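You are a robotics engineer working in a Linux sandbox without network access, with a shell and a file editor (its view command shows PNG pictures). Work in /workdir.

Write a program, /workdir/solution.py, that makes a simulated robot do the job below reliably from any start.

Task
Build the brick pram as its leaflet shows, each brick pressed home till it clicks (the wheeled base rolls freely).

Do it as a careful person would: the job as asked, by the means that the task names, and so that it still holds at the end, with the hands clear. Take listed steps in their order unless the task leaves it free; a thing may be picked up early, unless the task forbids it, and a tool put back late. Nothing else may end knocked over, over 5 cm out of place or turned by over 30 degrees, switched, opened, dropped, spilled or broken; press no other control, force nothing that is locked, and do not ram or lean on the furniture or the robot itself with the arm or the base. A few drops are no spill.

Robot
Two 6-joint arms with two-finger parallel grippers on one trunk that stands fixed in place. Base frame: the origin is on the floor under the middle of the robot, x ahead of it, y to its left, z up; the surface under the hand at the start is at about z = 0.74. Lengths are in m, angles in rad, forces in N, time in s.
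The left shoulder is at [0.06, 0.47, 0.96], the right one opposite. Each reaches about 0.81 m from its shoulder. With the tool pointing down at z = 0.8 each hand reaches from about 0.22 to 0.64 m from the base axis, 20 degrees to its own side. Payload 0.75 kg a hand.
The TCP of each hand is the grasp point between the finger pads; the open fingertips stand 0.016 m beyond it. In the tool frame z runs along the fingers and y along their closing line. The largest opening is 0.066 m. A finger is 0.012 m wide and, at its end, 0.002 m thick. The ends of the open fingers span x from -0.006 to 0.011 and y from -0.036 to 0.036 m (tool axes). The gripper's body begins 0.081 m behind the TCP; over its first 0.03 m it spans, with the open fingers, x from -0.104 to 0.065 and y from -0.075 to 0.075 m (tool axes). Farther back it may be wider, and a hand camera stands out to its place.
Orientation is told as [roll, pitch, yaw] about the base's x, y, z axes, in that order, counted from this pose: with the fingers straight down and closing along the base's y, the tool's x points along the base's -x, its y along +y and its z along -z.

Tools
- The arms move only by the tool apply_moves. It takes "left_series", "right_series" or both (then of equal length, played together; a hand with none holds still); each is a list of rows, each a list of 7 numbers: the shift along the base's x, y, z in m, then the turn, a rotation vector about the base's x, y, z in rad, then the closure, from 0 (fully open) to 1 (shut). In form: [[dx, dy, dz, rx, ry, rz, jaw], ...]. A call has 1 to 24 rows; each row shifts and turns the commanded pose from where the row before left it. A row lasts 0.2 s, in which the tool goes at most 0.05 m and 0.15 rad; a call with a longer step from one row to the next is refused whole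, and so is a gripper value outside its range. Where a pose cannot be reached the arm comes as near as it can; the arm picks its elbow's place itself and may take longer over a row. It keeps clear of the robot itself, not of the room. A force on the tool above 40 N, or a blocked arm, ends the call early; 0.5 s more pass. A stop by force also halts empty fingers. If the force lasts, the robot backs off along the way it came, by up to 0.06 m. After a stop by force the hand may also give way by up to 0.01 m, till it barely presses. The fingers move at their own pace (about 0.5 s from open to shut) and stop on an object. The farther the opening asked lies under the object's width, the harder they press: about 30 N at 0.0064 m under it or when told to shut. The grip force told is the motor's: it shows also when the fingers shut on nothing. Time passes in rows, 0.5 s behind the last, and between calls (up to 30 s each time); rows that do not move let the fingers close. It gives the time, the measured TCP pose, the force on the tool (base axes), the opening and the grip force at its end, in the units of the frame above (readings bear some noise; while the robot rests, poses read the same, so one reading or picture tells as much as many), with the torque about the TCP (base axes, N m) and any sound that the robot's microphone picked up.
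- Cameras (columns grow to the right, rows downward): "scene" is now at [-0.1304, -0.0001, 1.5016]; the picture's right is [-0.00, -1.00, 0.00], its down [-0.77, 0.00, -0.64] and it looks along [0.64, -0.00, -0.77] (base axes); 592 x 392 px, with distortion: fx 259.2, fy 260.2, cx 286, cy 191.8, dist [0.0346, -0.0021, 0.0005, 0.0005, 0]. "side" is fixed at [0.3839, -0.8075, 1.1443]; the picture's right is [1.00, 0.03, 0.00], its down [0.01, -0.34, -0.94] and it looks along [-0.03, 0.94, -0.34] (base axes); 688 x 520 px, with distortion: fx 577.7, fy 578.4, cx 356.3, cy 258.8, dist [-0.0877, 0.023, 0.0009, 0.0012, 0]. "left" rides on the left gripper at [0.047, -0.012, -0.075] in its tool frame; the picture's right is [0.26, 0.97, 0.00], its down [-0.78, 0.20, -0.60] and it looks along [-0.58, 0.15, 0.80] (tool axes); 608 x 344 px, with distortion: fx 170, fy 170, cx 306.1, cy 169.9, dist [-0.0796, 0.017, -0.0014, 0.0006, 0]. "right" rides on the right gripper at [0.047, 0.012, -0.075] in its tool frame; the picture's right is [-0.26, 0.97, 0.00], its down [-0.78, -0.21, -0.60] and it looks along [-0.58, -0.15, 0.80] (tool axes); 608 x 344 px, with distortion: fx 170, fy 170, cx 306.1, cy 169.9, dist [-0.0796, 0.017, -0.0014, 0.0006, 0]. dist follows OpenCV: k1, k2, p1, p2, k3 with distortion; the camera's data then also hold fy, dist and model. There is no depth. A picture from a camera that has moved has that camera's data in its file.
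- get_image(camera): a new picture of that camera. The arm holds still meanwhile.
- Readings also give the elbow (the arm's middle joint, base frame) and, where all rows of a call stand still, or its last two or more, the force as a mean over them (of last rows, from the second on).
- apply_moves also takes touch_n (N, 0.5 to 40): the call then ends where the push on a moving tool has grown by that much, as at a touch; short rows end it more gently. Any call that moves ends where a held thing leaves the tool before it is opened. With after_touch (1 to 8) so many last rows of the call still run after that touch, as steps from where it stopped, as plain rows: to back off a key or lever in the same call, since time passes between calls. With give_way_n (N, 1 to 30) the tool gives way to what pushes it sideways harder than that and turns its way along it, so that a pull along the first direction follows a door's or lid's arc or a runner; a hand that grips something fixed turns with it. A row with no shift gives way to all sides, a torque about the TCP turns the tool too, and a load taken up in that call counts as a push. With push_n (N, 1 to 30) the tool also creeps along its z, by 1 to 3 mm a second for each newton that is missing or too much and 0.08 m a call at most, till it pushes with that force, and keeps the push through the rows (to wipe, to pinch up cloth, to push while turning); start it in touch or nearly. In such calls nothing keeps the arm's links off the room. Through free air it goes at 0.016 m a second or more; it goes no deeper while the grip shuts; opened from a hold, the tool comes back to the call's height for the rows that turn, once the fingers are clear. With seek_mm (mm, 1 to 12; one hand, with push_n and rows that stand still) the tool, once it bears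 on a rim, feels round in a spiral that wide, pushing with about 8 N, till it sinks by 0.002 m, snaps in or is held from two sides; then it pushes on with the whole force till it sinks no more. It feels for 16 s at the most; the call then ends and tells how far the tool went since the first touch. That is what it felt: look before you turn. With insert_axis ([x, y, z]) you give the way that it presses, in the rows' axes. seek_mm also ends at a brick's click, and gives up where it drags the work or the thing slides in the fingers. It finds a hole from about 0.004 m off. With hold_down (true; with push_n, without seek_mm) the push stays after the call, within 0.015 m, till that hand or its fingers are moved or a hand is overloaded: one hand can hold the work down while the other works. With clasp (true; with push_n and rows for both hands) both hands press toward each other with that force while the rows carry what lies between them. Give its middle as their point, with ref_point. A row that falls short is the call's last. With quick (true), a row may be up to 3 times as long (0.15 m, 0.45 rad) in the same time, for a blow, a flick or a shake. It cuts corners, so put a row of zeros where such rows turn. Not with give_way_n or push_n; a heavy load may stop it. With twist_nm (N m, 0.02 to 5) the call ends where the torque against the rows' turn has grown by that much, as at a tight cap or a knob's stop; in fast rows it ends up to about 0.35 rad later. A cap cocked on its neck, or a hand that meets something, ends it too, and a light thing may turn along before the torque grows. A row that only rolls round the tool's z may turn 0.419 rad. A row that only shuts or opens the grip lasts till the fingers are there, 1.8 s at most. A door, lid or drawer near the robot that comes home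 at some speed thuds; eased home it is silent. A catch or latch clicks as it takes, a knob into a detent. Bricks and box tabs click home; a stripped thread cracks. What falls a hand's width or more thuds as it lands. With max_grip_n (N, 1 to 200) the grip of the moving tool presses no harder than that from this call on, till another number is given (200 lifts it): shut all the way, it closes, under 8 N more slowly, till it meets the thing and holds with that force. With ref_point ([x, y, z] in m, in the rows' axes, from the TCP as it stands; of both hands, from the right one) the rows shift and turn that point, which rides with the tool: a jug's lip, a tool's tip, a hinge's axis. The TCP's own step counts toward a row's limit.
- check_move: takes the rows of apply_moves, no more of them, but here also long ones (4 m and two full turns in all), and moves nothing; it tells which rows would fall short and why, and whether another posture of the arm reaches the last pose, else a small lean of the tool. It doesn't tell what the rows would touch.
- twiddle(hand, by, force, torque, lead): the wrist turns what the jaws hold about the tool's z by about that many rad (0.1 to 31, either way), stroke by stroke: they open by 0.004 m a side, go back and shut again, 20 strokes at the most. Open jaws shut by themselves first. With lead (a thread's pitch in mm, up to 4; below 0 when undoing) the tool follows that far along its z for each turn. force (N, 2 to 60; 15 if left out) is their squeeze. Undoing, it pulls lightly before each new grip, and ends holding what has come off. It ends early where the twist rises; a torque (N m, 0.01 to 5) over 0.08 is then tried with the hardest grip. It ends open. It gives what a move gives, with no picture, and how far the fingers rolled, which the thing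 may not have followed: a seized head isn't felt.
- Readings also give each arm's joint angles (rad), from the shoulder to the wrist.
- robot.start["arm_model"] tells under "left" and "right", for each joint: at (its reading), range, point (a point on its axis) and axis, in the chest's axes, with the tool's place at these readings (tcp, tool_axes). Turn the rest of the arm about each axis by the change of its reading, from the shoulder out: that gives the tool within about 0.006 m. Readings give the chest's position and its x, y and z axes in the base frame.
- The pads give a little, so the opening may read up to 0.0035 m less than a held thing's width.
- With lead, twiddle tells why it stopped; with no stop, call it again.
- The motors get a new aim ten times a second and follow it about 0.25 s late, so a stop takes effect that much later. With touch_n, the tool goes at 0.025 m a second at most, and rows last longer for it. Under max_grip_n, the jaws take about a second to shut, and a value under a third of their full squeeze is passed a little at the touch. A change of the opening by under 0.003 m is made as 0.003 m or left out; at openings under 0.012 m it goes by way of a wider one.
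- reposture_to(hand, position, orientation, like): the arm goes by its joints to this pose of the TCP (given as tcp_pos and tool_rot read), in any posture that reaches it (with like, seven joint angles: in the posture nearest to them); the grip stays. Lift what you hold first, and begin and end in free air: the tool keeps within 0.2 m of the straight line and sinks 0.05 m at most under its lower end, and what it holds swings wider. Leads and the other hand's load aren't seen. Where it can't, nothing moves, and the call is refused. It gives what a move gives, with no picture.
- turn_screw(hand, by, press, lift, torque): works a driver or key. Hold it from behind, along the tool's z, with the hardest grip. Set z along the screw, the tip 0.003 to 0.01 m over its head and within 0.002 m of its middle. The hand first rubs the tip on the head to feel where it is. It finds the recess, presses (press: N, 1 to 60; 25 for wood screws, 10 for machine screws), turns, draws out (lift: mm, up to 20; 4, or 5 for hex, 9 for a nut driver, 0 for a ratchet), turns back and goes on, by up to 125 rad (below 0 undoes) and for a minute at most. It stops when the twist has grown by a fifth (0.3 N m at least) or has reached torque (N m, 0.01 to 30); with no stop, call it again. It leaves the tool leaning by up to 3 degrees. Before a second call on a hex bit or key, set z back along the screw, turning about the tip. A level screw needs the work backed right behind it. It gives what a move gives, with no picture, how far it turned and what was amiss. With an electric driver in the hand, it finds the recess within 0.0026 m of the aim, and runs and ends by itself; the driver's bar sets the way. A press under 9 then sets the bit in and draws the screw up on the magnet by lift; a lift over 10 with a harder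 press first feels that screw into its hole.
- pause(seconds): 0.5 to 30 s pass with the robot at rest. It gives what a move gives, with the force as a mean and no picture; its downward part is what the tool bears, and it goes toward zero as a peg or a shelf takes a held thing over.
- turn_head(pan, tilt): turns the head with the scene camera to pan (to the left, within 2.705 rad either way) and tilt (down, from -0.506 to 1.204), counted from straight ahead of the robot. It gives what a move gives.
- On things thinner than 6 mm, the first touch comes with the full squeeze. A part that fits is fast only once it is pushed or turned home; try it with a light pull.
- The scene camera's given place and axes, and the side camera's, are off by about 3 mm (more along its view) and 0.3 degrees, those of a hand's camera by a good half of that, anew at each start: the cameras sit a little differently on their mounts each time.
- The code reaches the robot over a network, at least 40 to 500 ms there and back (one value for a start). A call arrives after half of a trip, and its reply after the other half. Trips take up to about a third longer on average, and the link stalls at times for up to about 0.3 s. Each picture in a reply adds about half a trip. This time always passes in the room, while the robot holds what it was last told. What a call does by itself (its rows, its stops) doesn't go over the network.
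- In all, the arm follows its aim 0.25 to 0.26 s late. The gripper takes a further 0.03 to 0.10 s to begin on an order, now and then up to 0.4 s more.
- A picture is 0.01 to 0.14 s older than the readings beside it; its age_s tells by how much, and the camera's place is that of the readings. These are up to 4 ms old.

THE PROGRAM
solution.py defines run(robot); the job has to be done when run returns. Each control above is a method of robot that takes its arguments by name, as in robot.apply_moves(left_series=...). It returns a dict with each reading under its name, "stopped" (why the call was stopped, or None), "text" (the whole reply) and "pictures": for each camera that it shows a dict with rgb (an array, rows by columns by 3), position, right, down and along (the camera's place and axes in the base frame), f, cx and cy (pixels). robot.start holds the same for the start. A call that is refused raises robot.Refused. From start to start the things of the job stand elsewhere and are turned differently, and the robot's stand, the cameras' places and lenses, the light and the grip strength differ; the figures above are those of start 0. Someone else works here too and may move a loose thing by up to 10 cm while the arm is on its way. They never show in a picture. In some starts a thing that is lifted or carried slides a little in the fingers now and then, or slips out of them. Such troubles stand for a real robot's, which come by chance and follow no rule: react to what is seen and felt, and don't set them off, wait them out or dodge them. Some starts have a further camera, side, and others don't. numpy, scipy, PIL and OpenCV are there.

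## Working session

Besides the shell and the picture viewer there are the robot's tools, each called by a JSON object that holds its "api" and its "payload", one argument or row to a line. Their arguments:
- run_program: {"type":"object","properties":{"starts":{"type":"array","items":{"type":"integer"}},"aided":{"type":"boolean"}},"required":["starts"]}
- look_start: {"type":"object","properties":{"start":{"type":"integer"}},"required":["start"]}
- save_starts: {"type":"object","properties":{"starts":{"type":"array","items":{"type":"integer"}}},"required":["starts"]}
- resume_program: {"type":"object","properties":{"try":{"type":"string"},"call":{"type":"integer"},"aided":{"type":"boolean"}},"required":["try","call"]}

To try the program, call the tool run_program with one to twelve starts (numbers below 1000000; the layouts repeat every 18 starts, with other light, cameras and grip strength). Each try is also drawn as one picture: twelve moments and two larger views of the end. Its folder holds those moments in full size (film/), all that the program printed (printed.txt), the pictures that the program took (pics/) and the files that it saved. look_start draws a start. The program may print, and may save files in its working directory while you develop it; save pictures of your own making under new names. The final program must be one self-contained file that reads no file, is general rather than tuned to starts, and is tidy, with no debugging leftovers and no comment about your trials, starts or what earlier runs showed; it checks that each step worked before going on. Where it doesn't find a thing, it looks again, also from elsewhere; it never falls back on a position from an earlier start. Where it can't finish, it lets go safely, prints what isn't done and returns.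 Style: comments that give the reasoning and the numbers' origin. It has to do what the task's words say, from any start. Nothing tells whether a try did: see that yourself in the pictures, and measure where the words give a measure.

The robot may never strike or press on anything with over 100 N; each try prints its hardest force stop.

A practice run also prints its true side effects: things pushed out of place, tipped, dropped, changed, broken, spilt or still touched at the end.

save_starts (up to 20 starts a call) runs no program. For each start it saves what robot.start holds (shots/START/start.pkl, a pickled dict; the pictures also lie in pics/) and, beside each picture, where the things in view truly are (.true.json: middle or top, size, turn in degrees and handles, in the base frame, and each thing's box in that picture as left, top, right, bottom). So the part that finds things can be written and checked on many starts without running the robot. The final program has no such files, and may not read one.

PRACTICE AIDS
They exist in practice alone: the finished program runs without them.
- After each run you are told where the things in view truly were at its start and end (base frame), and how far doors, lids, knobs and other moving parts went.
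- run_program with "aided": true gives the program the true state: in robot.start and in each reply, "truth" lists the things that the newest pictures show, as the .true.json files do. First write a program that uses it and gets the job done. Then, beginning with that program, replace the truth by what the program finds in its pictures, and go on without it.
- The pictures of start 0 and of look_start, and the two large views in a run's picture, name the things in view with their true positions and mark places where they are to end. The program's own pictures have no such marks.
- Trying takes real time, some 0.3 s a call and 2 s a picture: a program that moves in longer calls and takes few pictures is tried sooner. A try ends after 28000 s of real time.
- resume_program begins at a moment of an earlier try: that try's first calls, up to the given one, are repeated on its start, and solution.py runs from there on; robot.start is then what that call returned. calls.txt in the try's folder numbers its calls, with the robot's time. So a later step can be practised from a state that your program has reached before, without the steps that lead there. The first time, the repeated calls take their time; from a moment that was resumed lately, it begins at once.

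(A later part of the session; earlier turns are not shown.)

```bash
cd /workdir && cat src/g_plan.py src/i_main.py
```

```text
# ---------------------------------------------------------------------------------------------
# Grips and plans
# ---------------------------------------------------------------------------------------------

# tool: the tool's pose in the thing's frame.  entry: how far the fingertips reach under its top.
Grip = namedtuple("Grip", "tool width opening entry tilt")
Plan = namedtuple("Plan", "cost hand item grip goal slot")

# The hand leans about its closing line, with its camera on the high side.  That brings the wrist
# nearer to the shoulder and lets the camera look down on the studs.
TILTS = np.array([20, 28, 12, 35, 3, -8]) * DEG
# At these the camera, which looks across the fingers at 35 degrees, also sees a brick's side.
FLAT_TILTS = np.array([12, 3, -8, -18, -26]) * DEG
LONGEST_STRETCH = 0.583     # shoulder to wrist; the arm is straight at 0.606
PRAM_MARGIN = 0.07          # from the board's front edge to the pram's middle
PRAM_NEAREST = 0.375        # then a hand that leans back from its hood clears the robot's platform
WHEEL_MARGIN = 0.011        # no work is done on a pram with a wheel nearer to an edge than this


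def make_grip(middle, closing, up, tilt, width, top, lowest):
    """The grip whose pads are on the vertical through middle, with the fingertips' low corner
    at the height lowest.  All in the thing's frame; heights run along up."""
    outward = np.cross(closing, -up)
    R = np.array([outward, closing, -up]).T @ turn(Y * tilt)
    corner = TIP_HALF_WIDTH * abs(np.sin(tilt))
    tip = middle + up * (lowest + corner - middle @ up)
    tip += outward * min(top - lowest, 10 * MM) / 2 * np.tan(tilt)
    return Grip(pose(R, tip - R @ TIP), width, min(FULL_OPENING, width + 12 * MM), top - lowest,
                tilt)


def slot_grips(slot):
    """The grips with which a brick can go into its slot."""
    kind, closing = slot.kind, slot.pose[:3, :3].T @ slot.closing
    # Pads that close along y let the pram tip about them, so they stay inside its axles.
    x = slot.pose[0, 3]
    inward = (np.clip(x, -26 * MM, 26 * MM) - x) * slot.closing[1]
    # A pad that stood out beyond a thin brick's side would catch on the neighbour there.
    middle = np.array([inward, 2.5 * MM * slot.berth[1], 0]) @ slot.pose[:3, :3]
    # The fingertips must end above the studs beneath, or at least above the bricks beneath.
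    lowest = 1.8 * MM if kind.height == PLATE else STUD_HEIGHT + 2.5 * MM
    grips = [make_grip(middle, side * closing, Z, tilt, 2 * np.abs(closing) @ half_size(kind),
                       kind.height, lowest)
             for side in (1, -1) for tilt in (FLAT_TILTS if slot.slim else TILTS)]
    # Fingers that leant toward the neighbour would come down on its ends.
    return [grip for grip in grips if not slot.abuts or (slot.pose @ grip.tool)[0, 2] > 0]


def seesaw_presses(slot):
    """One finger stands on the handle and the other 2 mm over the hood, as the brick goes home.
    The pram tips only till the hood meets that finger, and as the axle is near the handle, that
    gets four fifths of the push.  A second hand on the hood would keep the pram from rolling,
    and a push of 1 N along it pries the handle off."""
    handle = slot.pose[:3, 3] + Z * (slot.kind.height + STUD_HEIGHT)
    hood = HOOD_STUD + Z * 2 * MM
    middle, closing = (handle + hood) / 2, unit(handle - hood)
    up, opening = np.cross(closing, Y), np.linalg.norm(handle - hood) - TIP_THICKNESS
    return [make_grip(middle, side * closing, up, tilt, 0, middle @ up, middle @ up)
            ._replace(width=opening, opening=opening) for side in (1, -1) for tilt in FLAT_TILTS]


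def top_presses(slot):
    """The ways to set the fingertips on a brick in its slot, in the pram's frame.  The low corner
    of the shut fingers bears, toward the pram's middle: between the studs, or on the rim of a
    round brick's stud."""
    if slot.tips_pram:
        return seesaw_presses(slot)
    top, inward, presses = slot.pose[2, 3] + slot.kind.height, 2 * MM, []
    if slot.overhangs:
        top, inward = top + STUD_HEIGHT, (STUD_RADIUS + STUD_BORE) / 2
    for side, tilt in itertools.product((1, -1), FLAT_TILTS if slot.overhangs else TILTS):
        closing = side * slot.closing
        middle = slot.pose[:3, 3] + np.cross(Z, closing) * TIP_HALF_WIDTH * np.sign(tilt)
        middle[0] -= np.sign(slot.pose[0, 3]) * inward
        presses.append(make_grip(middle, closing, Z, tilt, 0, top, top))
    return presses


def resting_axis(kind, T):
    """Which way is up in the frame of a brick that lies at T."""
    up = T[2, :3]
    if kind.form == "round" and abs(up[2]) < 0.7:
        return unit(up * (1, 1, 0))
    return np.sign(up) * (np.abs(up) == np.abs(up).max())


def loose_grips(kind, T, tilts):
    """The grips on the middle of a brick, however it lies."""
    half, up = half_size(kind), resting_axis(kind, T)
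    middle, reach = Z * half[2], np.abs(up) @ half
    axes = [(axis, 2 * axis @ half) for axis in ((Y,) if kind.form == "slope" else (X, Y))]
    if kind.form == "round":
        axes = [(same[:3, 0], 2 * ROUND_RADIUS) for same in symmetries(kind)[:6]]
        if not up[2]:
            axes, reach = [(np.cross(up, Z), 2 * ROUND_RADIUS)], ROUND_RADIUS
    lowest = middle @ up + max(-4.5 * MM, 1.8 * MM - reach)
    return [make_grip(middle, side * axis, up, tilt, width, middle @ up + reach, lowest)
            for axis, width in axes if abs(axis @ up) < 0.1 for side in (1, -1) for tilt in tilts]


def pram_grips(built):
    """The grips across the highest part that is as wide as the pram."""
    tops = [(slot.pose[2, 3] + BRICK, slot.pose[0, 3]) for slot in built
            if slot.kind.across == 2 and slot.kind.along == 4]
    top, x = max(tops + [(0, 0)], key=lambda at: (round(at[0] / MM), -abs(at[1])))
    return [make_grip(X * np.clip(x, -26 * MM, 26 * MM), side * Y, Z, tilt * DEG,
                      2 * half_size(BASE)[1], top, top - 10 * MM)
            for side in (1, -1) for tilt in (20, 10, 30, 0, 36, 42)]


def meets_platform(points):
    return ((points[:, 0] < REACH_NEAR) & (points[:, 2] < PLATFORM_Z)).any()


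class Planner:
    def __init__(self, table, hands):
        self.table, self.hands = table, hands
        self.failures = []      # (hand, kind, grip) of plans that did not work out

    def is_clear(self, grip, T, ignore=None, margin=3 * MM):
        """Whether the open gripper gets down to a thing at T without touching anything else."""
        points = apply(T @ grip.tool, gripper_points(grip.opening))
        points = np.vstack([points + Z * height for height in (0, 12 * MM)])
        if points[:, 2].min() < TABLE_Z or meets_platform(points):
            return False
        things = [(item.shape, item.pose) for item in self.table.items if item is not ignore]
        if ignore is not self.table.pram:
            things.append((self.table.pram, self.table.pram_pose))
        for shape, at in things:
            near = points[(np.linalg.norm(points - at[:3, 3], axis=1) < 0.11)
                          & (points[:, 2] < apply(at, shape.corners())[:, 2].max() + 0.01)]
            if len(near) and shape.distance(apply(inverse(at), near)).min() < margin:
                return False
        return True

    def is_free(self, shape, T, ignore, margin):
        """Whether the shape can stand at T, on the board and apart from everything else."""
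        corners = apply(T, shape.corners())
        outline = cv2.convexHull(np.float32(corners[:, :2]))[:, 0]
        if min(self.table.inside_board(corner) for corner in outline) < 12 * MM:
            return False
        others = [apply(item.pose, item.shape.corners())
                  for item in self.table.items if item is not ignore]
        if ignore is not self.table.pram:
            others.append(apply(self.table.pram_pose, self.table.pram.corners()))
        for other in others:
            theirs = cv2.convexHull(np.float32(other[:, :2]))[:, 0]
            for polygon, points in ((outline, theirs), (theirs, outline)):
                if any(cv2.pointPolygonTest(polygon, point.tolist(), True) > -margin
                       for point in points):
                    return False
        return True

    def _cost(self, hand, kind, grip, start, goal):
        """Lower is better; None if the arm is too short."""
        stretches = [hand.stretch(moved(T @ grip.tool, Z * 0.015)) for T in (start, goal)]
        if max(stretches) > LONGEST_STRETCH:
            return None
        repeats = sum(1 + 2 * np.allclose(grip.tool, old.tool, atol=0.01)
                      for who, what, old in self.failures if who is hand and what == kind)
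        return (5 * max(0, stretches[0] - 0.55) + 10 * max(0, stretches[1] - 0.54)
                + 0.4 * abs(abs(grip.tilt) - TILTS[0]) + 0.2 * (grip.tilt < 0) + 0.05 * repeats
                + 0.3 * np.linalg.norm(goal[:3, 3] - start[:3, 3])
                + 0.005 * (3 - np.trace(start[:3, :3].T @ goal[:3, :3])))

    @staticmethod
    def _has_room(hand, T):
        """Whether the hand can be at T and above it and be corrected there: with roll to spare,
        and with the wrist bent, as a straight one cannot turn the hand sideways."""
        solutions = [hand.kinematics.solve(hand.as_read(moved(T, Z * z))) for z in (0, 0.05)]
        return all(angles is not None and abs(angles[5]) < 2.75 and angles[4] > 0.25
                   for angles in solutions)

    @staticmethod
    def _can_press(plan):
        """A hard push is commanded 3 cm deep, and the robot cuts short a command that would meet
        its platform.  The pram may roll 15 mm toward that meanwhile."""
        T = plan.hand.as_read(moved(plan.goal @ plan.grip.tool, (-0.015, 0, -0.03)))
        return not meets_platform(apply(T, gripper_points(plan.grip.opening)))

    def _first_sound(self, plans, start=None):
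        """The cheapest of the plans that passes the slower checks.  start: the thing's pose, if
        it is not the item's."""
        for plan in sorted((plan for plan in plans if plan.cost is not None),
                           key=lambda plan: plan.cost):
            at = plan.item.pose if start is None else start
            if (self.is_clear(plan.grip, at, plan.item)
                    and (self._can_press(plan) if plan.slot
                         else self.is_clear(plan.grip, plan.goal, plan.item))
                    and all(self._has_room(plan.hand, T @ plan.grip.tool)
                            for T in (at, plan.goal))):
                return plan
        return None

    def direct(self, slots, items, start=None, pram_pose=None):
        """A plan to take one of the upright items straight to one of the slots.  start and
        pram_pose stand in for the poses that the item and the pram have now."""
        plans, pram_pose = [], self.table.pram_pose if pram_pose is None else pram_pose
        for slot, item in itertools.product(slots, items):
            at = item.pose if start is None else start
            for hand, grip, same in itertools.product(self.hands, slot_grips(slot),
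                                                      symmetries(slot.kind)):
                grip = grip._replace(tool=same @ grip.tool)
                goal = pram_pose @ slot.pose @ inverse(same)
                plans.append(Plan(self._cost(hand, item.kind, grip, at, goal), hand, item, grip,
                                  goal, slot))
        return self._first_sound(plans, start)

    def free_spots(self, item, near):
        """The free places on the board for an item, the nearest first."""
        (x0, y0), (x1, y1) = self.table.board.min(0), self.table.board.max(0)
        spots = [np.array([x, y, BOARD_Z]) for x in np.arange(x0 + 0.045, x1 - 0.04, 0.04)
                 for y in np.arange(y0 + 0.045, y1 - 0.04, 0.04)]
        spots.sort(key=lambda spot: np.linalg.norm(spot - near[:3, 3]))
        return (spot for spot in spots if self.is_free(item.shape, pose(p=spot), item, 0.025))

    @staticmethod
    def set_on(item, R, spot):
        """The pose of an item that is turned by R, with its middle over a spot that it touches."""
        T = pose(R, spot - R[:, 2] * item.kind.height / 2)
        return moved(T, Z * (spot[2] - apply(T, item.shape.corners())[:, 2].min()))

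    def shift(self, item, helps):
        """A plan to put a brick that is hemmed in, turned badly or out of reach elsewhere, at a
        pose that helps."""
        grips = loose_grips(item.kind, item.pose, TILTS)
        level = turn(np.cross(item.pose[:3, :3] @ resting_axis(item.kind, item.pose), Z))
        for spot in self.free_spots(item, item.pose):
            plans = []
            for yaw in np.arange(-135, 181, 45) * DEG:
                goal = self.set_on(item, turn(Z * yaw) @ level @ item.pose[:3, :3], spot)
                if self.is_free(item.shape, goal, item, 0.02) and helps(goal):
                    plans += [Plan(self._cost(hand, item.kind, grip, item.pose, goal), hand, item,
                                   grip, goal, None) for hand in self.hands for grip in grips]
            plan = self._first_sound(plans)
            if plan:
                return plan
        return None

    def stand_up(self, item, start):
        """A plan to give a fallen brick a quarter turn toward upright: the hand takes it leaning
        one way and puts it down leaning the other way.  The gripper's body allows 40 degrees each
        way; the brick drops the rest by itself."""
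        grips = [grip for grip in loose_grips(item.kind, start, np.array([40, -40]) * DEG)
                 if (start[:3, :3] @ turn(grip.tool[:3, 1] * -2 * grip.tilt))[2, 2]
                 > start[2, 2] + 0.5 and self.is_clear(grip, start, item)]
        for spot in itertools.islice(self.free_spots(item, start), 12 if grips else 0):
            plans = []
            for grip, hand, yaw in itertools.product(grips, self.hands, range(-150, 181, 30)):
                R = turn(Z * yaw * DEG) @ start[:3, :3] @ turn(grip.tool[:3, 1] * -2 * grip.tilt)
                goal = self.set_on(item, R, spot)
                if self.is_free(item.shape, goal, item, 0.02):
                    plans.append(Plan(self._cost(hand, item.kind, grip, start, goal), hand, item,
                                      grip, goal, None))
            plan = self._first_sound(plans, start)
            if plan:
                return plan
        return None

    def pram_move(self, gain, helps=None):
        """A plan to bring the pram to where both arms reach it best, or else to the best pose
        that helps.  None if it stands safely and would not come nearer by gain."""
        table = self.table

        def farthest(T):
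            return max(np.linalg.norm((T[:3, 3] - hand.kinematics.points[SHOULDER])[:2])
                       for hand in self.hands)

        front = max(table.board[:, 0].min() + PRAM_MARGIN, PRAM_NEAREST)
        goals = sorted((pose(p=(front + x, y, BOARD_Z + DECK_HEIGHT))
                        for x in np.arange(0, 0.16, 0.015) for y in np.arange(-0.15, 0.16, 0.015)),
                       key=farthest)
        T = table.pram_pose
        safe = table.wheel_margin() > 2 * WHEEL_MARGIN and T[0, 0] > np.cos(20 * DEG)
        for goal in goals:
            if safe and farthest(T) < farthest(goal) + gain:
                return None
            if self.is_free(table.pram, goal, table.pram, 0.03) and (not helps or helps(goal)):
                plan = self._first_sound(
                    [Plan(self._cost(hand, BASE, grip, T, goal), hand, table.pram, grip, goal, None)
                     for hand in self.hands for grip in pram_grips(table.built)], T)
                if plan:
                    return plan
        return None

    def review(self, slot):
        """A plan to press from above on the brick in a slot."""
        T = self.table.pram_pose
        return self._first_sound([Plan(self._cost(hand, BASE, grip, T, T), hand, self.table.pram,
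                                       grip, T, slot)
                                  for hand in self.hands for grip in top_presses(slot)], T)

    def next_plan(self):
        """What to do next, or None if the next brick isn't seen or can't be had."""
        table = self.table
        if table.doubtful and table.rider is None:
            return self.review(table.doubtful) or self.pram_move(0.01) or self.pram_move(-0.03)
        slots = next(filter(None, ([slot for slot in line if slot not in table.built]
                                   for line in LEAFLET)))
        items = [item for item in table.items if item.kind == slots[0].kind]
        if table.doubtful:
            slots = [table.doubtful]
            items = [Item(slots[0].kind, table.pram_pose @ table.rider, True, riding=True)]
        upright = [item for item in items if item.upright()]

        def within_easy_reach(pram_pose):
            plan = self.direct(slots, upright, pram_pose=pram_pose)
            return plan and plan.hand.stretch(plan.goal @ plan.grip.tool) < LONGEST_STRETCH - 0.01

        # Once it carries bricks, the pram is moved only if it has got well out of place or if
        # that brings a slot within reach.
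        plan = None if table.doubtful else self.pram_move(0.07 if table.built else 0.02)
        plan = plan or self.direct(slots, upright)
        if upright and not table.doubtful:
            plan = plan or self.pram_move(0.02, within_easy_reach)
        for item in items:
            if item.upright():
                plan = plan or self.shift(item, lambda T: self.direct(slots, [item], T))
            else:
                plan = plan or self.stand_up(item, item.pose) \
                    or self.shift(item, lambda T: self.stand_up(item, T))
        if items:
            plan = plan or self.pram_move(-0.05, within_easy_reach) or self.pram_move(0.01)
        return plan

# ---------------------------------------------------------------------------------------------
# The whole job
# ---------------------------------------------------------------------------------------------

MOST_PLANS = 20         # without getting on by a brick


class Builder:
    def __init__(self, robot):
        self.robot = robot
        self.hands = [Hand(robot, "left"), Hand(robot, "right")]
        self.table = Table()
        self.planner = Planner(self.table, self.hands)

    def park(self):
        for hand in self.hands:
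            if not hand.parked:
                hand.park()

    def survey(self):
        self.park()
        self.table.survey(View(self.robot.get_image(camera="scene")["pictures"]["scene"]))

    def search(self):
        """Looks for the next brick from over the board, and gives a plan for it.  If it is not
        there, its own slot on the pram is looked at next."""
        table = self.table
        table.phantoms = []
        for hand in self.hands:
            for ahead in (0.08, 0.23):
                place = (min(table.board[:, 0].min() + ahead, 0.52),
                         hand.kinematics.points[SHOULDER, 1] / 2, CLEAR_Z + 0.03)
                hand.travel(pose(TOOL_DOWN, place))
                table.search(hand.look())
            hand.park()
            plan = self.planner.next_plan()
            if plan:
                return plan
        table.doubtful, table.rider = table.missing()[0], None
        raise Setback("the brick is not in view or out of reach")

    def carry_out(self, plan):
        if plan.slot and plan.item is self.table.pram:
            return Review(self.table, plan).run()
        pickup = Pickup(self.table, plan)
        pickup.run()
        if plan.slot:
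            return Fitting(self.table, plan).run()
        put_down(plan.hand, plan.grip, plan.goal)
        if pickup.is_pram:
            self.table.pram_pose = plan.goal
        else:
            pickup.item.inspected, self.table.doubtful = False, None

    def put_back(self, plan):
        """Takes a held brick up over the pram and back to the board."""
        hand, table, item = plan.hand, self.table, plan.item
        hand.ease()
        hand.rise(max(apply(table.pram_pose, table.pram.corners())[:, 2].max() + 0.04
                      - hand.tool[2, 3], 0.025))
        goal = item.pose
        if item.riding:
            spot = next(self.planner.free_spots(item, goal), goal[:3, 3])
            goal = self.planner.set_on(item, levelled(goal)[:3, :3], spot)
        put_down(hand, plan.grip, goal)
        table.doubtful = None

    def tidy_up(self, plan):
        """After a setback: sets down what is held and takes the hand away."""
        hand = plan.hand
        try:
            if hand.held is not None and hand.width > plan.grip.width - 4 * MM:
                if not hand.docked and plan.item is not self.table.pram:
                    return self.put_back(plan)
                lower(hand, plan.grip)
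        except Setback as setback:
            print(f"It could not be put back: {setback}.")
        let_go(hand, max(hand.width, plan.grip.opening))

    def work(self):
        """Makes one plan and carries it out."""
        self.survey()
        plan = self.planner.next_plan() or self.search()
        try:
            self.carry_out(plan)
        except Setback as setback:
            kind = BASE if plan.item is self.table.pram else plan.item.kind
            self.planner.failures.append((plan.hand, kind, plan.grip))
            self.tidy_up(plan)
            if isinstance(setback, Misfit) and not self.table.doubtful:
                self.table.doubt_last()
            raise

    def run(self):
        self.robot.turn_head(pan=0.0, tilt=0.98)    # the middle of the table, from the head
        most, plans = 0, 0
        while self.table.missing() and plans < MOST_PLANS:
            slot = self.table.missing()[0]
            try:
                self.work()
            except Setback as setback:
                print(f"Setback at the {slot}: {setback}.")
            plans = 0 if len(self.table.built) > most else plans + 1
            most = max(most, len(self.table.built))
        try:
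            self.park()
        except Setback as setback:
            print(f"The hands could not be parked: {setback}.")
        missing = self.table.missing()
        print("Not fitted: " + ", ".join(map(str, missing)) if missing else "The pram is built.")


def run(robot):
    Builder(robot).run()
```

```bash
cd /workdir && cat src/a_head.py && sed -n 1,286p src/b_shapes.py
```

```text
"""Builds the brick pram of the leaflet, brick by brick, in the leaflet's order.

For each brick the scene camera surveys the table, an arm and a grip are chosen that suit both
the brick and its place, and the hand camera guides the pick and the setting down.  The arms are
too soft to be trusted to a millimetre, so all fine work goes by the pose of the held brick
against the pram, both measured in one picture.  Then the brick is pressed till it clicks.

Units are m, rad and N.  Poses are 4 x 4 matrices, small changes of pose are 6-vectors (shift,
rotation vector).
"""
import itertools
from collections import namedtuple

import cv2
import numpy as np
from scipy.ndimage import gaussian_filter1d
from scipy.optimize import linear_sum_assignment
from scipy.spatial import ConvexHull, KDTree
from scipy.spatial.transform import Rotation

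MM = 0.001
DEG = np.pi / 180
X, Y, Z = np.eye(3)


class Setback(Exception):
    """A step did not work out; the robot tidies up, looks again and plans anew."""


class Misfit(Setback):
    """A setback that may be due to the brick beneath."""


# ---------------------------------------------------------------------------------------------
# Poses
# ---------------------------------------------------------------------------------------------

def turn(vector):
    return cv2.Rodrigues(np.asarray(vector, float))[0]


def rotvec(R):
    return Rotation.from_matrix(R).as_rotvec()


def pose(R=np.eye(3), p=(0, 0, 0)):
    T = np.eye(4)
    T[:3, :3], T[:3, 3] = R, p
    return T


def inverse(T):
    return pose(T[:3, :3].T, -T[:3, :3].T @ T[:3, 3])


def apply(T, points):
    return points @ T[:3, :3].T + T[:3, 3]


def nudged(T, change):
    """T after a change that is given in its own axes."""
    return T @ pose(turn(change[3:]), change[:3])


def offset(A, B):
    """The change that takes A to B, in A's axes."""
    D = inverse(A) @ B
    return np.r_[D[:3, 3], rotvec(D[:3, :3])]


def moved(T, shift=(0, 0, 0), yaw=0.0):
    """T shifted along the base's axes and turned about the vertical through its origin."""
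    return pose(turn(Z * yaw) @ T[:3, :3], T[:3, 3] + shift)


def levelled(T, up=Z):
    """T tilted so that its direction up is vertical."""
    return pose(turn(np.cross(T[:3, :3] @ up, Z)) @ T[:3, :3], T[:3, 3])


def spread(shift, angle):
    return np.array([shift] * 3 + [angle] * 3)


def unit(v):
    return v / np.linalg.norm(v)


def ramp(value, low, high):
    return np.clip((value - low) / (high - low), 0, 1)


# ---------------------------------------------------------------------------------------------
# The bricks and the leaflet.  All sizes were measured on the set, in close pictures.
# A brick's frame lies in the middle of its underside, x across it and y along it.  The pram's
# frame lies in the middle of the base's deck, x from the hood to the handle.
# ---------------------------------------------------------------------------------------------

PITCH, BRICK, PLATE = 16 * MM, 19.2 * MM, 6.4 * MM
SEAM = 0.26 * MM                        # a brick's side stands this far inside the stud grid
STUD_RADIUS, STUD_BORE, STUD_HEIGHT = 4.69 * MM, 2.56 * MM, 4.13 * MM
ROUND_RADIUS, SLOPE_LIP = 7.62 * MM, 6.2 * MM
DECK_HEIGHT, DECK_THICKNESS = 32 * MM, 9.96 * MM
WHEEL_AT = np.array([32.9, 33.9, -17.9]) * MM       # middle of a wheel's inner face
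WHEEL_RADIUS, WHEEL_WIDTH = 13.7 * MM, 12.2 * MM

Kind = namedtuple("Kind", "name colour across along height form")
BASE = Kind("wheeled base", "dark", 6, 4, DECK_THICKNESS, "base")
WHITE_2X4 = Kind("white 2x4", "white", 2, 4, BRICK, "box")
BLUE_2X4 = Kind("blue 2x4", "blue", 2, 4, BRICK, "box")
PINK_PLATE = Kind("pink 2x2 plate", "pink", 2, 2, PLATE, "box")
WHITE_2X2 = Kind("white 2x2", "white", 2, 2, BRICK, "box")
BLUE_1X4 = Kind("blue 1x4", "blue", 1, 4, BRICK, "box")
RED_2X4 = Kind("red 2x4", "red", 2, 4, BRICK, "box")
RED_SLOPE = Kind("red slope", "red", 2, 4, BRICK, "slope")
YELLOW_ROUND = Kind("yellow round", "yellow", 1, 1, BRICK, "round")
YELLOW_1X4 = Kind("yellow 1x4", "yellow", 1, 4, BRICK, "box")
BLACK_PLATE = Kind("black 1x4 plate", "dark", 1, 4, PLATE, "box")


class Slot:
    """A brick's place on the pram.

    row, column: of its middle, in studs from the hood's right corner; layer: bricks under it.
    closing: the pram's axis along which the fingers close, so that they miss the neighbours.
    berth: the side (x, y) to keep to on the way down, away from those neighbours.
    abuts: the neighbour toward the handle is tall enough to guide the brick.
    studs: how many enter it, if not all that could.
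    """

    def __init__(self, step, kind, row, column, layer, yaw, closing, berth=(0, 0), abuts=False,
                 studs=None):
        self.step, self.kind, self.closing, self.berth = step, kind, closing, np.array(berth)
        self.abuts, self.studs = abuts, studs or kind.across * kind.along
        self.pose = pose(turn(Z * yaw * DEG),
                         ((row - 2.5) * PITCH, (column - 1.5) * PITCH, layer * BRICK))
        self.extent = np.abs(self.pose[:2, :2]) @ (kind.across, kind.along)     # in studs
        # A brick that is one stud wide between the fingers shows little of how it leans there.
        self.slim = self.extent @ (1 - closing[:2]) < 1.5
        # The handle stands beyond the rear axle, where a push of 11 N tips the pram.  That is
        # enough for one stud, but for more the hood has to be held down.
        self.overhangs = self.pose[0, 3] > WHEEL_AT[0]
        self.tips_pram = self.overhangs and self.studs > 1

    def __str__(self):
        return f"{self.kind.name} of step {self.step}"


# The leaflet; its step 1 is the bare base.  The slots of one line may be filled in either order.
# A step is built from the handle's end, so no brick goes down between two others, and a hand
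# that leans toward the robot leans away from the neighbour.  Where there is room the fingers
# close along x: then the pram cannot tip about the pads.
LEAFLET = [
    [Slot(2, BLUE_2X4, 4.5, 1.5, 0, 0, X)],
    [Slot(2, WHITE_2X4, 2.5, 1.5, 0, 0, Y, (-1, 0), abuts=True)],
    [Slot(2, BLUE_2X4, 0.5, 1.5, 0, 0, Y, (-1, 0), abuts=True)],
    [Slot(3, PINK_PLATE, 4.5, 1.5, 1, 0, X)],
    [Slot(3, WHITE_2X2, 2.5, 1.5, 1, 0, Y, (-1, 0))],
    [Slot(4, BLUE_1X4, 3.5, 0, 1, 90, X, (0, -1)), Slot(4, BLUE_1X4, 3.5, 3, 1, 90, X, (0, 1))],
    [Slot(5, RED_2X4, 0.5, 1.5, 1, 0, Y, (-1, 0), abuts=True)],
    [Slot(6, RED_2X4, 0.5, 1.5, 2, 0, X)],
    [Slot(7, RED_SLOPE, 0.5, 1.5, 3, 180, Y)],
    [Slot(8, YELLOW_ROUND, 5, 0, 2, 0, X), Slot(8, YELLOW_ROUND, 5, 3, 2, 0, X)],
    [Slot(9, YELLOW_1X4, 5, 1.5, 3, 0, X, studs=2)],
    [Slot(10, BLACK_PLATE, 5, 1.5, 4, 0, X)],
]
HOOD_STUD = np.array([-1.5 * PITCH, 0, 4 * BRICK + STUD_HEIGHT])    # amid the slope's stud tops

LINE, STUD_RIM, STUD_HOLE, CURVE = range(4)         # sorts of edge


def half_size(kind):
    if kind.form == "round":
        return np.array([ROUND_RADIUS, ROUND_RADIUS, kind.height / 2])
    return np.array([kind.across * PITCH / 2 - SEAM, kind.along * PITCH / 2 - SEAM,
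                     kind.height / 2])


class Shape:
    """Bricks as prisms and cylinders: their edges, what they hide and the room they take."""

    def __init__(self, parts=()):
        self.lines = []         # (end, end)
        self.prisms = []        # the planes of each, pointing outward
        self.cylinders = []     # (foot, axis, radius, length, is a stud)
        self.patches = []       # (colour, corners) of each convex piece
        studs = [stud for kind, T in parts for stud in self._add(kind, T)]
        if studs:
            feet, axes = np.array(studs).transpose(1, 0, 2)
            bare = self.distance(feet + axes * STUD_HEIGHT / 2) > 0
            self.cylinders += [(foot, axis, STUD_RADIUS, STUD_HEIGHT, True)
                               for foot, axis in zip(feet[bare], axes[bare])]

    def _add(self, kind, T):
        """Adds a part's body and gives its studs."""
        a, b, _ = half_size(kind)
        h = kind.height
        if kind.form == "base":
            for side in itertools.product((-1, 1), (-1, 1), (1,)):
                self._add_cylinder(kind.colour, apply(T, WHEEL_AT * side), T[:3, 1] * side[1],
                                   WHEEL_RADIUS, WHEEL_WIDTH)
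            T = T @ pose(p=-Z * h)
        if kind.form == "round":
            self._add_cylinder(kind.colour, T[:3, 3], T[:3, 2], a, h)
        else:
            top = [(a, SLOPE_LIP), (0, h)] if kind.form == "slope" else [(a, h)]
            profile = [(-a, 0), (a, 0), *top, (-a, h)]
            near, far = (apply(T, np.array([(x, y, z) for x, z in profile])) for y in (-b, b))
            for i in range(len(profile)):
                self.lines += [(near[i - 1], near[i]), (far[i - 1], far[i]), (near[i], far[i])]
            corners = np.vstack([near, far])
            self.prisms.append(np.unique(ConvexHull(corners).equations.round(7), axis=0))
            self.patches.append((kind.colour, corners))
        rows = np.arange(1 if kind.form == "slope" else kind.across) - (kind.across - 1) / 2
        columns = np.arange(kind.along) - (kind.along - 1) / 2
        return [(apply(T, np.array([i * PITCH, j * PITCH, h])), T[:3, 2])
                for i in rows for j in columns]

    def _add_cylinder(self, colour, foot, axis, radius, length):
        self.cylinders.append((foot, axis, radius, length, False))
        u = unit(np.cross(axis, X + 2 * Y + 3 * Z))
        angles = np.arange(12)[:, None] * 30 * DEG
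        rim = foot + radius * (np.cos(angles) * u + np.sin(angles) * np.cross(axis, u))
        self.patches.append((colour, np.vstack([rim, rim + axis * length])))

    def _cylinder_arrays(self):
        return [np.array([c[i] for c in self.cylinders]) for i in range(4)]

    def corners(self):
        return np.vstack([corners for _, corners in self.patches])

    def distance(self, points):
        """How far each point is outside the shape at least; below 0 inside."""
        gaps = [(points @ planes[:, :3].T + planes[:, 3]).max(1) for planes in self.prisms]
        if self.cylinders:
            foot, axis, radius, length = self._cylinder_arrays()
            arm = points[:, None] - foot
            along = (arm * axis).sum(2)
            across = np.sqrt(np.maximum((arm * arm).sum(2) - along ** 2, 0))
            gaps.append(np.maximum(across - radius, np.maximum(-along, along - length)).min(1))
        return np.min(gaps, axis=0)

    def hides(self, eye, points, margin=0.0):
        """Which points the shape covers, grown by margin.  It counts as a hair smaller, to spare
        its own edges."""
        hair, start = 0.05 * MM - margin, 0.3 * MM
        ray = eye - points
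        ray /= np.linalg.norm(ray, axis=1)[:, None]
        hidden = np.zeros(len(points), bool)
        for planes in self.prisms:
            slope = ray @ planes[:, :3].T + 1e-9
            t = -(points @ planes[:, :3].T + planes[:, 3] + hair) / slope
            enter = np.maximum(np.where(slope < 0, t, -1).max(1), start)
            hidden |= np.where(slope > 0, t, 1).min(1) > enter
        if self.cylinders:
            foot, axis, radius, length = self._cylinder_arrays()
            arm = points[:, None] - foot
            along, slope = (arm * axis).sum(2), ray @ axis.T + 1e-9
            a = 1 - slope ** 2 + 1e-8
            b = np.einsum("nkj,nj->nk", arm, ray) - along * slope
            c = (arm * arm).sum(2) - along ** 2 - (radius - hair - 0.05 * MM) ** 2
            root = np.sqrt(np.maximum(b * b - a * c, 0))
            ends = np.sort([(hair - along) / slope, (length - hair - along) / slope], axis=0)
            enter = np.maximum(np.maximum((-b - root) / a, ends[0]), start)
            hidden |= (np.minimum((-b + root) / a, ends[1]) > enter).any(1)
        return hidden

    def edges(self, eye, spacing):
        """Points on the edges seen from eye: place, tangent, number of their stretch, sort."""
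        pieces = []

        def add(points, tangents, sort, per_stretch):
            n = len(points)
            first = pieces[-1][2][-1] + 1 if pieces else 0
            stretch = first + np.arange(n) * max(1, round(n / per_stretch)) // n
            pieces.append((points, np.broadcast_to(tangents, (n, 3)), stretch, np.full(n, sort)))

        def add_line(a, b, sort):
            n = max(1, int(np.linalg.norm(b - a) / spacing) - 1)
            add(a + (b - a) * np.arange(1, n + 1)[:, None] / (n + 1), unit(b - a), sort, 6)

        def add_ring(middle, u, v, radius, sort, per_stretch):
            n = max(10, int(2 * np.pi * radius / spacing))
            angles = (np.arange(n)[:, None] + 0.5) * 2 * np.pi / n
            cos, sin = np.cos(angles), np.sin(angles)
            add(middle + radius * (cos * u + sin * v), cos * v - sin * u, sort, per_stretch)

        for a, b in self.lines:
            add_line(a, b, LINE)
        for foot, axis, radius, length, is_stud in self.cylinders:
            sideways = eye - foot - axis * (axis @ (eye - foot))
            u, ratio = unit(sideways), radius / np.linalg.norm(sideways)
            v, top = np.cross(axis, u), foot + axis * length
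            if is_stud:
                add_ring(top, u, v, radius, STUD_RIM, 99)
                add_ring(top, u, v, STUD_BORE, STUD_HOLE, 99)
                continue
            add_ring(foot, u, v, radius, CURVE, 4)
            add_ring(top, u, v, radius, CURVE, 4)
            for side in (-1, 1) if ratio < 1 else ():
                flank = radius * (u * ratio + side * v * np.sqrt(1 - ratio ** 2))
                add_line(foot + flank, top + flank, CURVE)
        points, tangents, stretches, sorts = map(np.concatenate, zip(*pieces))
        seen = ~self.hides(eye, points)
        return points[seen], tangents[seen], stretches[seen], sorts[seen]


SHAPES = {slot.kind: Shape([(slot.kind, np.eye(4))]) for line in LEAFLET for slot in line}


def pram_shape(slots, *others):
    return Shape([(BASE, np.eye(4)), *((slot.kind, slot.pose) for slot in slots), *others])


def symmetries(kind):
    """The turns about its z after which a brick looks the same (a round one: some of them)."""
    count = {"slope": 1, "round": 12}.get(kind.form, 4 if kind.across == kind.along else 2)
    return [pose(turn(Z * 2 * np.pi * i / count)) for i in range(count)]


def rests(kind):
    """The ways a brick can lie, the upright one first, with its middle over the origin."""
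    turns = [0 * X, -90 * Y, 180 * X]
    if kind.form != "round" and kind.along > kind.across:
        turns += [90 * X, -90 * X] if kind.form == "slope" else [90 * X]
    poses = []
    for vector in turns:
        R = turn(vector * DEG)
        on_studs = STUD_HEIGHT if R[2, 2] < -0.5 else 0
        height = np.abs(R[2]) @ half_size(kind) + on_studs
        poses.append(pose(R, Z * height - R[:, 2] * kind.height / 2))
    return poses


# ---------------------------------------------------------------------------------------------
# The gripper, in the tool's frame.  The task gives the body's size; the fingers were measured
# in the hand cameras' pictures at several openings.
# ---------------------------------------------------------------------------------------------

FULL_OPENING = 66 * MM
TIP = np.array([3.5, 0, 15.7]) * MM     # midway between the fingertips
TIP_HALF_WIDTH, TIP_THICKNESS = 4.8 * MM, 2.2 * MM
TOOL_DOWN = np.diag([-1.0, 1.0, -1.0])  # the tool's axes at roll = pitch = yaw = 0


def finger_section(opening, side, height):
    """The corners of a finger, which is a wedge, at a height over its tip: the camera's side
    inside and outside, then the far side inside and outside."""
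    inner, outer = opening / 2 + 0.1 * height, opening / 2 + TIP_THICKNESS + 0.42 * height
    near, far = TIP[0] + TIP_HALF_WIDTH + 0.2 * height, TIP[0] - TIP_HALF_WIDTH - 0.36 * height
    return np.array([(x, side * y, TIP[2] - height) for x in (near, far) for y in (inner, outer)])


def finger_knuckle(opening, side):
    """The corners of the bulge at the finger's root, next to the camera."""
    return np.array([(x * MM, side * (opening / 2 + y * MM), z * MM) for y in (3.5, 27)
                     for x, z in ((19, -40), (28, -44), (33, -52), (33, -64), (-28, -58))])


def finger_outline(opening):
    """The three edges of each fingertip that stand out against the table."""
    shape = Shape()
    for side in (-1, 1):
        tip, up = finger_section(opening, side, 0), finger_section(opening, side, 27 * MM)
        shape.lines += [(tip[0], tip[2]), (tip[1], up[1]), (tip[2], up[2])]
    return shape


def gripper_points(opening):
    points = []
    for side, height in itertools.product((-1, 1), (0, 3, 6, 10, 15, 21, 28, 36, 46, 58, 72)):
        corners = finger_section(opening, side, height * MM)
        points += [corners[:2] + t * (corners[2:] - corners[:2]) for t in (0, 0.25, 0.5, 0.75, 1)]
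    for xs, z in (((-45, -20, 0, 20, 45, 65), -81), ((-104, -85, -65), -109)):
        points.append(np.array([(x, y, z) for x in xs for y in range(-75, 76, 25)]) * MM)
    return np.vstack(points)
```

```bash
cd /workdir && cat src/e_arm.py src/f_hand.py
```

```text
# ---------------------------------------------------------------------------------------------
# The arms.  Each joint is a spring with friction: it stays put while its aim is within a band
# round it, and trails the aim by the band's edge when it moves.  So the program thinks in joint
# angles, adds the edge for each joint's direction, and moves as few joints as it can.  Even so
# each move ends half a millimetre off, by chance, and fine steps have to be repeated.
# ---------------------------------------------------------------------------------------------

JOINTS = [0, 1, 3, 4, 5, 6]     # the readings list a third joint, which these arms don't have
WAIST, SHOULDER, ELBOW = range(3)       # the shoulder's angle rises as the hand goes down
# Measured on the arms, for waist, shoulder, elbow, forearm, wrist and roll: aim less angle while
# the angle rises and while it falls, what each metre of reach adds to that at the shoulder, the
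# scatter of a small step, and the stiffness in N m / rad.
TRAIL = np.array([[3.1, 10, 0.5, 3.1, 4.8, 4.0], [-3.0, -14, -14.3, -3.0, -4.3, -3.1]]) * 1e-3
SAG = np.outer([-27.9, -65.5], np.eye(6)[SHOULDER]) * 1e-3
SCATTER = np.array([1, 2.2, 3, 2, 2.3, 2.2]) * 1e-3
STIFFNESS = np.array([250, 255, 250, 110, 110, 110])
WRIST_TO_TCP = 0.2
JOINT_SETS = np.array(list(itertools.product((False, True), repeat=6))[1:])


class Kinematics:
    def __init__(self, start, side):
        model, chest = start["arm_model"][side], np.array(start["chest position"])
        self.zero, self.limits, self.points, axes = (
            np.array(model[key])[JOINTS] for key in ("at", "range", "point", "axis"))
        self.points += chest
        self.axes = axes / np.linalg.norm(axes, axis=1)[:, None]
        u, _, v = np.linalg.svd(np.array(model["tool_axes"]).T)
        self.tool = pose(u @ v, model["tcp"] + chest)

    def forward(self, angles):
        """The tool's pose and its Jacobian."""
        T, axes, points = np.eye(4), [], []
        for axis, point, angle in zip(self.axes, self.points, angles - self.zero):
            axes.append(T[:3, :3] @ axis)
            points.append(apply(T, point))
            R = turn(axis * angle)
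            T = T @ pose(R, point - R @ point)
        T = T @ self.tool
        return T, np.vstack([np.cross(axes, T[:3, 3] - points).T, np.transpose(axes)])

    def wrist(self, T):
        """From the shoulder to the wrist, with the tool at T."""
        return T[:3, 3] - WRIST_TO_TCP * T[:3, 2] - self.points[SHOULDER]

    def solve(self, T, near=None):
        """The joint angles for the tool at T, or None."""
        if near is None:
            (x, y, _), (x0, y0, _) = self.wrist(T), self.wrist(self.tool)
            waist = self.zero[0] + self.axes[0, 2] * (np.arctan2(y, x) - np.arctan2(y0, x0))
            near = np.array([waist, 0.2, 1.3, 0, 1.3, 0])   # elbow up, hand down
            here, jacobian = self.forward(near)
            near[5] = rotvec(T[:3, :3] @ here[:3, :3].T) @ jacobian[3:, 5]
        angles = near.copy()
        for _ in range(40):
            here, jacobian = self.forward(angles)
            miss = np.r_[T[:3, 3] - here[:3, 3], rotvec(T[:3, :3] @ here[:3, :3].T)]
            if np.abs(miss).max() < 1e-6:
                angles[5] = (angles[5] + np.pi) % (2 * np.pi) - np.pi
                inside = (angles > self.limits[:, 0] + 0.06) & (angles < self.limits[:, 1] - 0.06)
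                return angles if inside.all() else None
            step = np.linalg.solve(jacobian.T @ jacobian + 1e-6 * np.eye(6), jacobian.T @ miss)
            angles += step * min(1, 0.3 / np.abs(step).max())
        return None


class Arm:
    """An arm's motion.  Its poses are the survey's: the readings, corrected by lean and bias."""

    def __init__(self, robot, side):
        self.robot, self.side = robot, side
        self.kinematics = Kinematics(robot.start, side)
        self.lean, self.bias = np.eye(3), np.zeros(3)
        self.learnt = np.zeros((2, 6))      # what the bands' edges have turned out to differ by
        self.closure, self.parked = 0.0, False
        self.clicks = self.pops = 0         # bricks heard going home and coming loose
        self.idle = [1.0]                   # the shoulder's effort in its last free descents
        self._take(robot.start)
        self.aim = self.angles.copy()

    def _take(self, reply):
        """The TCP's place is told finely and the angles coarsely, so both are merged."""
        def reading(name):
            return np.array(reply[f"{self.side}_{name}"])

        angles = reading("joint angles")[JOINTS]
        T, jacobian = self.kinematics.forward(angles)
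        R = Rotation.from_euler("xyz", reading("tool_rot")).as_matrix() @ TOOL_DOWN
        miss = np.r_[reading("tcp_pos") - T[:3, 3], rotvec(R @ T[:3, :3].T)]
        weighted = jacobian.T * spread(15, 1) ** 2
        self.angles = angles + np.linalg.solve(weighted @ jacobian + np.eye(6), weighted @ miss)
        self.read_pose, self.jacobian = self.kinematics.forward(self.angles)
        self.width, self.force = float(reading("width")), np.linalg.norm(reading("ft_force"))
        # The shoulder motor's torque, as a force at the tool.  It is free of the other joints'
        # friction, which spoils the force that is told.
        self.effort = np.r_[reading("ft_force"), reading("moment")] @ self.jacobian[:, SHOULDER] \
            / self.jacobian[2, SHOULDER]

    def call(self, name, **arguments):
        try:
            reply = getattr(self.robot, name)(**arguments)
        except self.robot.Refused as refusal:
            raise Setback(f"the robot refused: {refusal}") from None
        self.clicks += "click" in str(reply.get("heard"))
        self.pops += "pop" in str(reply.get("heard"))
        return reply

    @property
    def tool(self):
        return pose(self.lean @ self.read_pose[:3, :3], self.read_pose[:3, 3] + self.bias)

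    def as_read(self, T):
        return pose(self.lean.T @ T[:3, :3], T[:3, 3] - self.bias)

    def stretch(self, T):
        return np.linalg.norm(self.kinematics.wrist(self.as_read(T)))

    def solve(self, T, near=None):
        angles = self.kinematics.solve(self.as_read(T), near)
        if angles is None:
            raise Setback(f"the {self.side} arm does not reach there")
        return angles

    def band(self, angles):
        """The bands' edges.  The reach is that of the gripper's middle, 0.1 m behind the TCP."""
        T, jacobian = self.kinematics.forward(angles)
        motion = jacobian[:3, SHOULDER] - 0.1 * np.cross(jacobian[3:, SHOULDER], T[:3, 2])
        return TRAIL - SAG * motion[2]

    def send(self, aims, pace=0.04, rest=0):
        """Takes the commanded pose through the joint aims, by pace a row at most.  Gives why the
        robot stopped it, or None."""
        rows, T = [], self.kinematics.forward(self.aim)[0]
        for aim in aims:
            goal = self.kinematics.forward(aim)[0]
            shift, rotation = goal[:3, 3] - T[:3, 3], rotvec(goal[:3, :3] @ T[:3, :3].T)
            count = int(max(np.linalg.norm(shift) / pace, np.linalg.norm(rotation) / 0.14)) + 1
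            rows += [[*(np.r_[shift, rotation] / count).tolist(), self.closure]] * count
            T = goal
        rows += [[0] * 6 + [self.closure]] * rest
        self.aim, self.parked = aims[-1].copy(), False
        for first in range(0, len(rows), 24):
            reply = self.call("apply_moves", **{f"{self.side}_series": rows[first:first + 24]})
            self._take(reply)
            if reply["stopped"]:
                self.aim = self.angles.copy()   # a stop puts the command where the tool is
                return reply["stopped"]
            if "out of reach" in reply["text"]:
                self.aim = self.slack_aim()     # the command was cut short, somewhere near here
                raise Setback(f"the {self.side} arm could not follow")
        return None

    def move(self, aims, pace):
        stopped = self.send(aims, pace)
        if stopped:
            raise Setback(f"the {self.side} arm was stopped: {stopped}")

    def follow(self, path, pace=0.04):
        """Takes the joints through the angles of the path.  One that need not move gets its aim
        in the middle of its band, where it does not creep."""
        aims, angles = [], self.angles
        for goal in path:
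            edges = self.band(goal) + self.learnt
            aims.append(goal + np.select([goal > angles, goal < angles], edges, edges.mean(0)))
            angles, descent = goal, (goal - angles)[SHOULDER]
        self.move(aims, pace)
        if descent > 0.008:
            self.idle = self.idle[-2:] + [self.effort]

    def step(self, change):
        """A small step of the joints.  A share of what it falls short by goes into the bands'
        edges, both the one that was used and the other, as friction and sag differ from start to
        start and from posture to posture."""
        goal = self.angles + change
        self.follow([goal], pace=0.012)
        shares = np.array([[0.2, 0.1], [0.1, 0.2]])[:, (change < 0).astype(int)] * (change != 0)
        self.learnt += shares * np.clip(goal - self.angles, -0.008, 0.008)
        self.learnt = np.clip(self.learnt, -0.012, 0.012)

    def urge(self, joint, amount):
        """Moves one joint's aim on, slowly, whether or not the joint can follow."""
        self.move([self.aim + amount * np.eye(6)[joint]], pace=0.001)

    def travel(self, *goals, pace=0.04):
        """Goes straight from goal to goal.  The hand turns on the way as the joints would turn
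        it, so the roll never runs into its stop."""
        path, angles = [], self.angles
        for goal in goals:
            end = self.solve(goal)
            here, there = (self.kinematics.forward(a)[0][:3, 3] for a in (angles, end))
            count = int(max(np.linalg.norm(there - here) / 0.04,
                            np.abs(end - angles).max() / 0.25)) + 1
            for t in np.arange(1, count) / count:
                between = angles + t * (end - angles)
                T = pose(self.kinematics.forward(between)[0][:3, :3], here + t * (there - here))
                straight = self.kinematics.solve(T, between)
                path.append(between if straight is None else straight)
            path.append(end)
            angles = end
        self.follow(path, pace)

    def rise(self, height):
        """Goes straight up, or as nearly so as the arm's length allows."""
        inward = -unit(self.kinematics.wrist(self.read_pose) * (1, 1, 0))
        for share in (0, 0.1, 0.3, 0.6):
            goal = moved(self.tool, (Z + share * inward) * height)
            if self.stretch(goal) < 0.597:
                break
        self.travel(goal, pace=0.02)

    def open_to(self, opening):
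        self.closure = float(np.clip(1 - opening / FULL_OPENING, 0, 1))
        self.send([self.aim], rest=3)

    def edges(self):
        return self.band(self.angles) + self.learnt

    def bear(self, load):
        """Urges the shoulder down till its motor feels a touch, 2.5 N being three times its
        noise, and then on to that load.  A load is reckoned from the shoulder's spring; light
        ones truly press about twice as hard.  The touch also shows where the band's edge is."""
        per_load = -self.jacobian[2, SHOULDER] / STIFFNESS[SHOULDER]
        for _ in range(14):
            height = self.read_pose[2, 3]
            self.urge(SHOULDER, 0.002)
            felt = self.effort - np.median(self.idle)
            if felt > 2.5 and height - self.read_pose[2, 3] < 0.4 * MM:
                borne = felt / 3
                self.learnt[0, SHOULDER] += (self.aim - self.angles - self.edges()[0])[SHOULDER] \
                    - borne * per_load
                if load > borne + 0.3:
                    self.urge(SHOULDER, (load - borne) * per_load)
                return

    def slack_aim(self, shoulder_edge=None):
        """The aim that leaves the joints at ease, with the shoulder's at an edge of its band if
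        it is about to move."""
        aim = self.angles + self.edges().mean(0)
        if shoulder_edge is not None:
            aim[SHOULDER] = (self.angles + self.edges()[shoulder_edge])[SHOULDER]
        return aim

    def push(self, start, force, pace=0.003):
        """Presses down along the line through the read pose start.  Each joint's aim is moved by
        just what the force bends it, so that the tool does not wander sideways."""
        miss = np.r_[(start[:3, 3] - self.read_pose[:3, 3]) * (1, 1, 0),
                     rotvec(start[:3, :3] @ self.read_pose[:3, :3].T)]
        aim = self.slack_aim(0) + np.linalg.solve(self.jacobian, miss) \
            - self.jacobian[2] * force / STIFFNESS
        return self.send([aim], pace, rest=3)       # a click is heard only during a call

    def ease(self):
        """Stops pressing, without moving or pulling."""
        self.send([self.slack_aim()], pace=0.012)

    def park(self):
        """Straight ahead of its shoulder and high up, the arm hides nothing from the scene
        camera.  reposture_to also sets the command outright, so small errors don't add up."""
        goal = pose(TOOL_DOWN, self.kinematics.points[SHOULDER] + (0.3, 0, 0.1))
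        angles = self.kinematics.solve(goal)
        if self.tool[2, 3] < CLEAR_Z:
            self.rise(CLEAR_Z - self.tool[2, 3])
        self.travel(pose(self.lean @ goal[:3, :3], goal[:3, 3] + self.bias))
        self._take(self.call("reposture_to", hand=self.side, position=goal[:3, 3].tolist(),
                             orientation=[0, 0, 0], like=np.insert(angles, 2, 0).tolist()))
        self.aim, self.parked, self.learnt = angles, True, self.learnt / 2


# ---------------------------------------------------------------------------------------------
# A hand with its camera
# ---------------------------------------------------------------------------------------------

# The left camera's place and axes (right, down, along) in the tool's frame, as the task gives
# them; the right one is its mirror image.
LEFT_MOUNT = pose(np.array([[0.2559, -0.7756, -0.5770], [0.9667, 0.2052, 0.1529],
                            [-0.0002, -0.5969, 0.8023]]), (0.0471, -0.0125, -0.076))
RIGHT_MOUNT = np.diag([1, -1, 1, 1]) @ LEFT_MOUNT @ np.diag([-1, 1, 1, 1])


class Hand(Arm):
    def __init__(self, robot, side):
        super().__init__(robot, side)
        self.nominal_mount = self.mount = LEFT_MOUNT if side == "left" else RIGHT_MOUNT
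        self.mount_errors = []
        self.board_colour = None
        self.held = None        # the pose of the thing in the fingers, in the tool's frame
        self.docked = False     # that thing is on the pram's studs and may cling to them

    def look(self):
        view = View(self.call("get_image", camera=self.side)["pictures"][self.side])
        if self.width > 0.064 and self.held is None and len(self.mount_errors) < 7:
            self._calibrate(view)
        view.pose = self.tool @ self.mount
        for side in (-1, 1):
            wedge = np.vstack([finger_section(self.width, side, h) for h in (0, 62 * MM)])
            for corners in (wedge, finger_knuckle(self.width, side)):
                fill_hull(view.blind, view.project(self.tool, corners), 1)
        view.blind = grown(view.blind, 3)
        colour = view.board_colour()
        self.board_colour = self.board_colour if colour is None else colour
        if self.board_colour is None:
            raise Setback(f"the {self.side} camera does not see the board")
        view.sort_colours(self.board_colour)
        return view

    def _calibrate(self, view):
        """The camera sits some millimetres off its given place.  The open fingertips show by how
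        much; the median keeps out a picture with something dark behind them."""
        view.pose = self.nominal_mount
        tool = locate(view, finger_outline(self.width), np.eye(4), spread(2.6 * MM, 0.2 * DEG))
        self.mount_errors.append(offset(np.eye(4), tool))
        self.mount = inverse(nudged(np.eye(4), np.median(self.mount_errors, axis=0))) \
            @ self.nominal_mount

    def register(self, seen, expected, level=True, axes=(1, 1, 1)):
        """Corrects the arm's readings by a thing that was seen elsewhere than expected, and
        gives the thing's pose after that.  The hand truly leans by up to 6 degrees, so a thing
        that is known to lie level tells where down is.  The readings' place is good to a
        centimetre or so; what is left over is the thing's own."""
        R = turn(np.cross(seen[:3, :3] @ expected[2, :3], Z) * level)
        if np.linalg.norm(rotvec(R @ self.lean)) > 11 * DEG:
            raise Setback("it does not lie level")
        tool = pose(R, seen[:3, 3] - R @ seen[:3, 3]) @ self.tool
        self.lean = R @ self.lean
        bias = tool[:3, 3] - self.read_pose[:3, 3]
        self.bias = np.clip(bias + (expected[:3, 3] - seen[:3, 3]) * axes, -0.025, 0.025)
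        return pose(R @ seen[:3, :3], seen[:3, 3] + self.bias - bias)

    def response(self, goal, carried):
        """How the frame carried (given in the tool's) moves with each joint, in goal's axes."""
        arm = self.tool[:3, :3] @ carried[:3, 3]
        shift = self.jacobian[:3] + np.cross(self.jacobian[3:].T, arm).T
        return np.vstack([goal[:3, :3].T @ shift, goal[:3, :3].T @ self.jacobian[3:]])

    def miss(self, goal, carried, drop=0.0):
        """By how much the frame carried would miss goal after sinking by drop.  Only the
        shoulder moves for that, which follows an arc; the arm's give at the touch takes back
        about half of the arc's way sideways."""
        miss, response = offset(goal, self.tool @ carried), self.response(goal, carried)
        if drop:
            arc = np.eye(6)
            arc[:2, 2] = -0.5 * response[:2, SHOULDER] / response[2, SHOULDER]
            miss, response = arc @ miss - np.r_[Z * drop, 0, 0, 0], arc @ response
        return miss, response

    def trim(self, miss, response, tolerance):
        """One step against the miss, with the set of joints that promises to leave least of it:
        each joint that moves adds its own scatter."""
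        miss, response = miss / tolerance, response / tolerance[:, None]
        best, least = None, np.inf
        for joints in JOINT_SETS:
            change = np.zeros(6)
            change[joints] = -np.linalg.lstsq(response[:, joints], miss, rcond=None)[0]
            left = np.sum((miss + response @ change) ** 2) \
                + 0.5 * np.sum((response * SCATTER)[:, joints] ** 2)
            if left < least:
                best, least = change, left
        self.step(best)

    def line_up(self, sight, drop, tolerance, pictures):
        """Trims till the miss is within the tolerance by the readings, and then checks by a new
        picture, with a third more for its noise.  sight(again) gives the goal and the frame
        carried, from a new picture if again."""
        for count in range(pictures + 1):
            goal, carried = sight(count > 0)
            if (np.abs(self.miss(goal, carried, drop)[0]) < 1.33 * tolerance).all():
                return True
            for _ in range(4 if count < pictures else 0):
                self.trim(*self.miss(goal, carried, drop), tolerance)
                if (np.abs(self.miss(goal, carried, drop)[0]) < tolerance).all():
                    break
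        return False

    def sink(self, goal, carried, depth, swing=0.0):
        """Lowers the frame carried along goal's z with the shoulder alone.  The other joints are
        put at ease, so that they don't give way when it touches.  The waist turns by swing, most
        of it beforehand."""
        start, end = self.slack_aim(), self.slack_aim(0)
        end[SHOULDER] -= depth / self.response(goal, carried)[2, SHOULDER]
        if swing:
            turned = (self.angles + self.edges()[int(swing < 0)])[WAIST]
            start[WAIST], end[WAIST] = turned + 0.7 * swing, turned + swing
        self.move([start, end] if swing else [end], pace=0.004)
```

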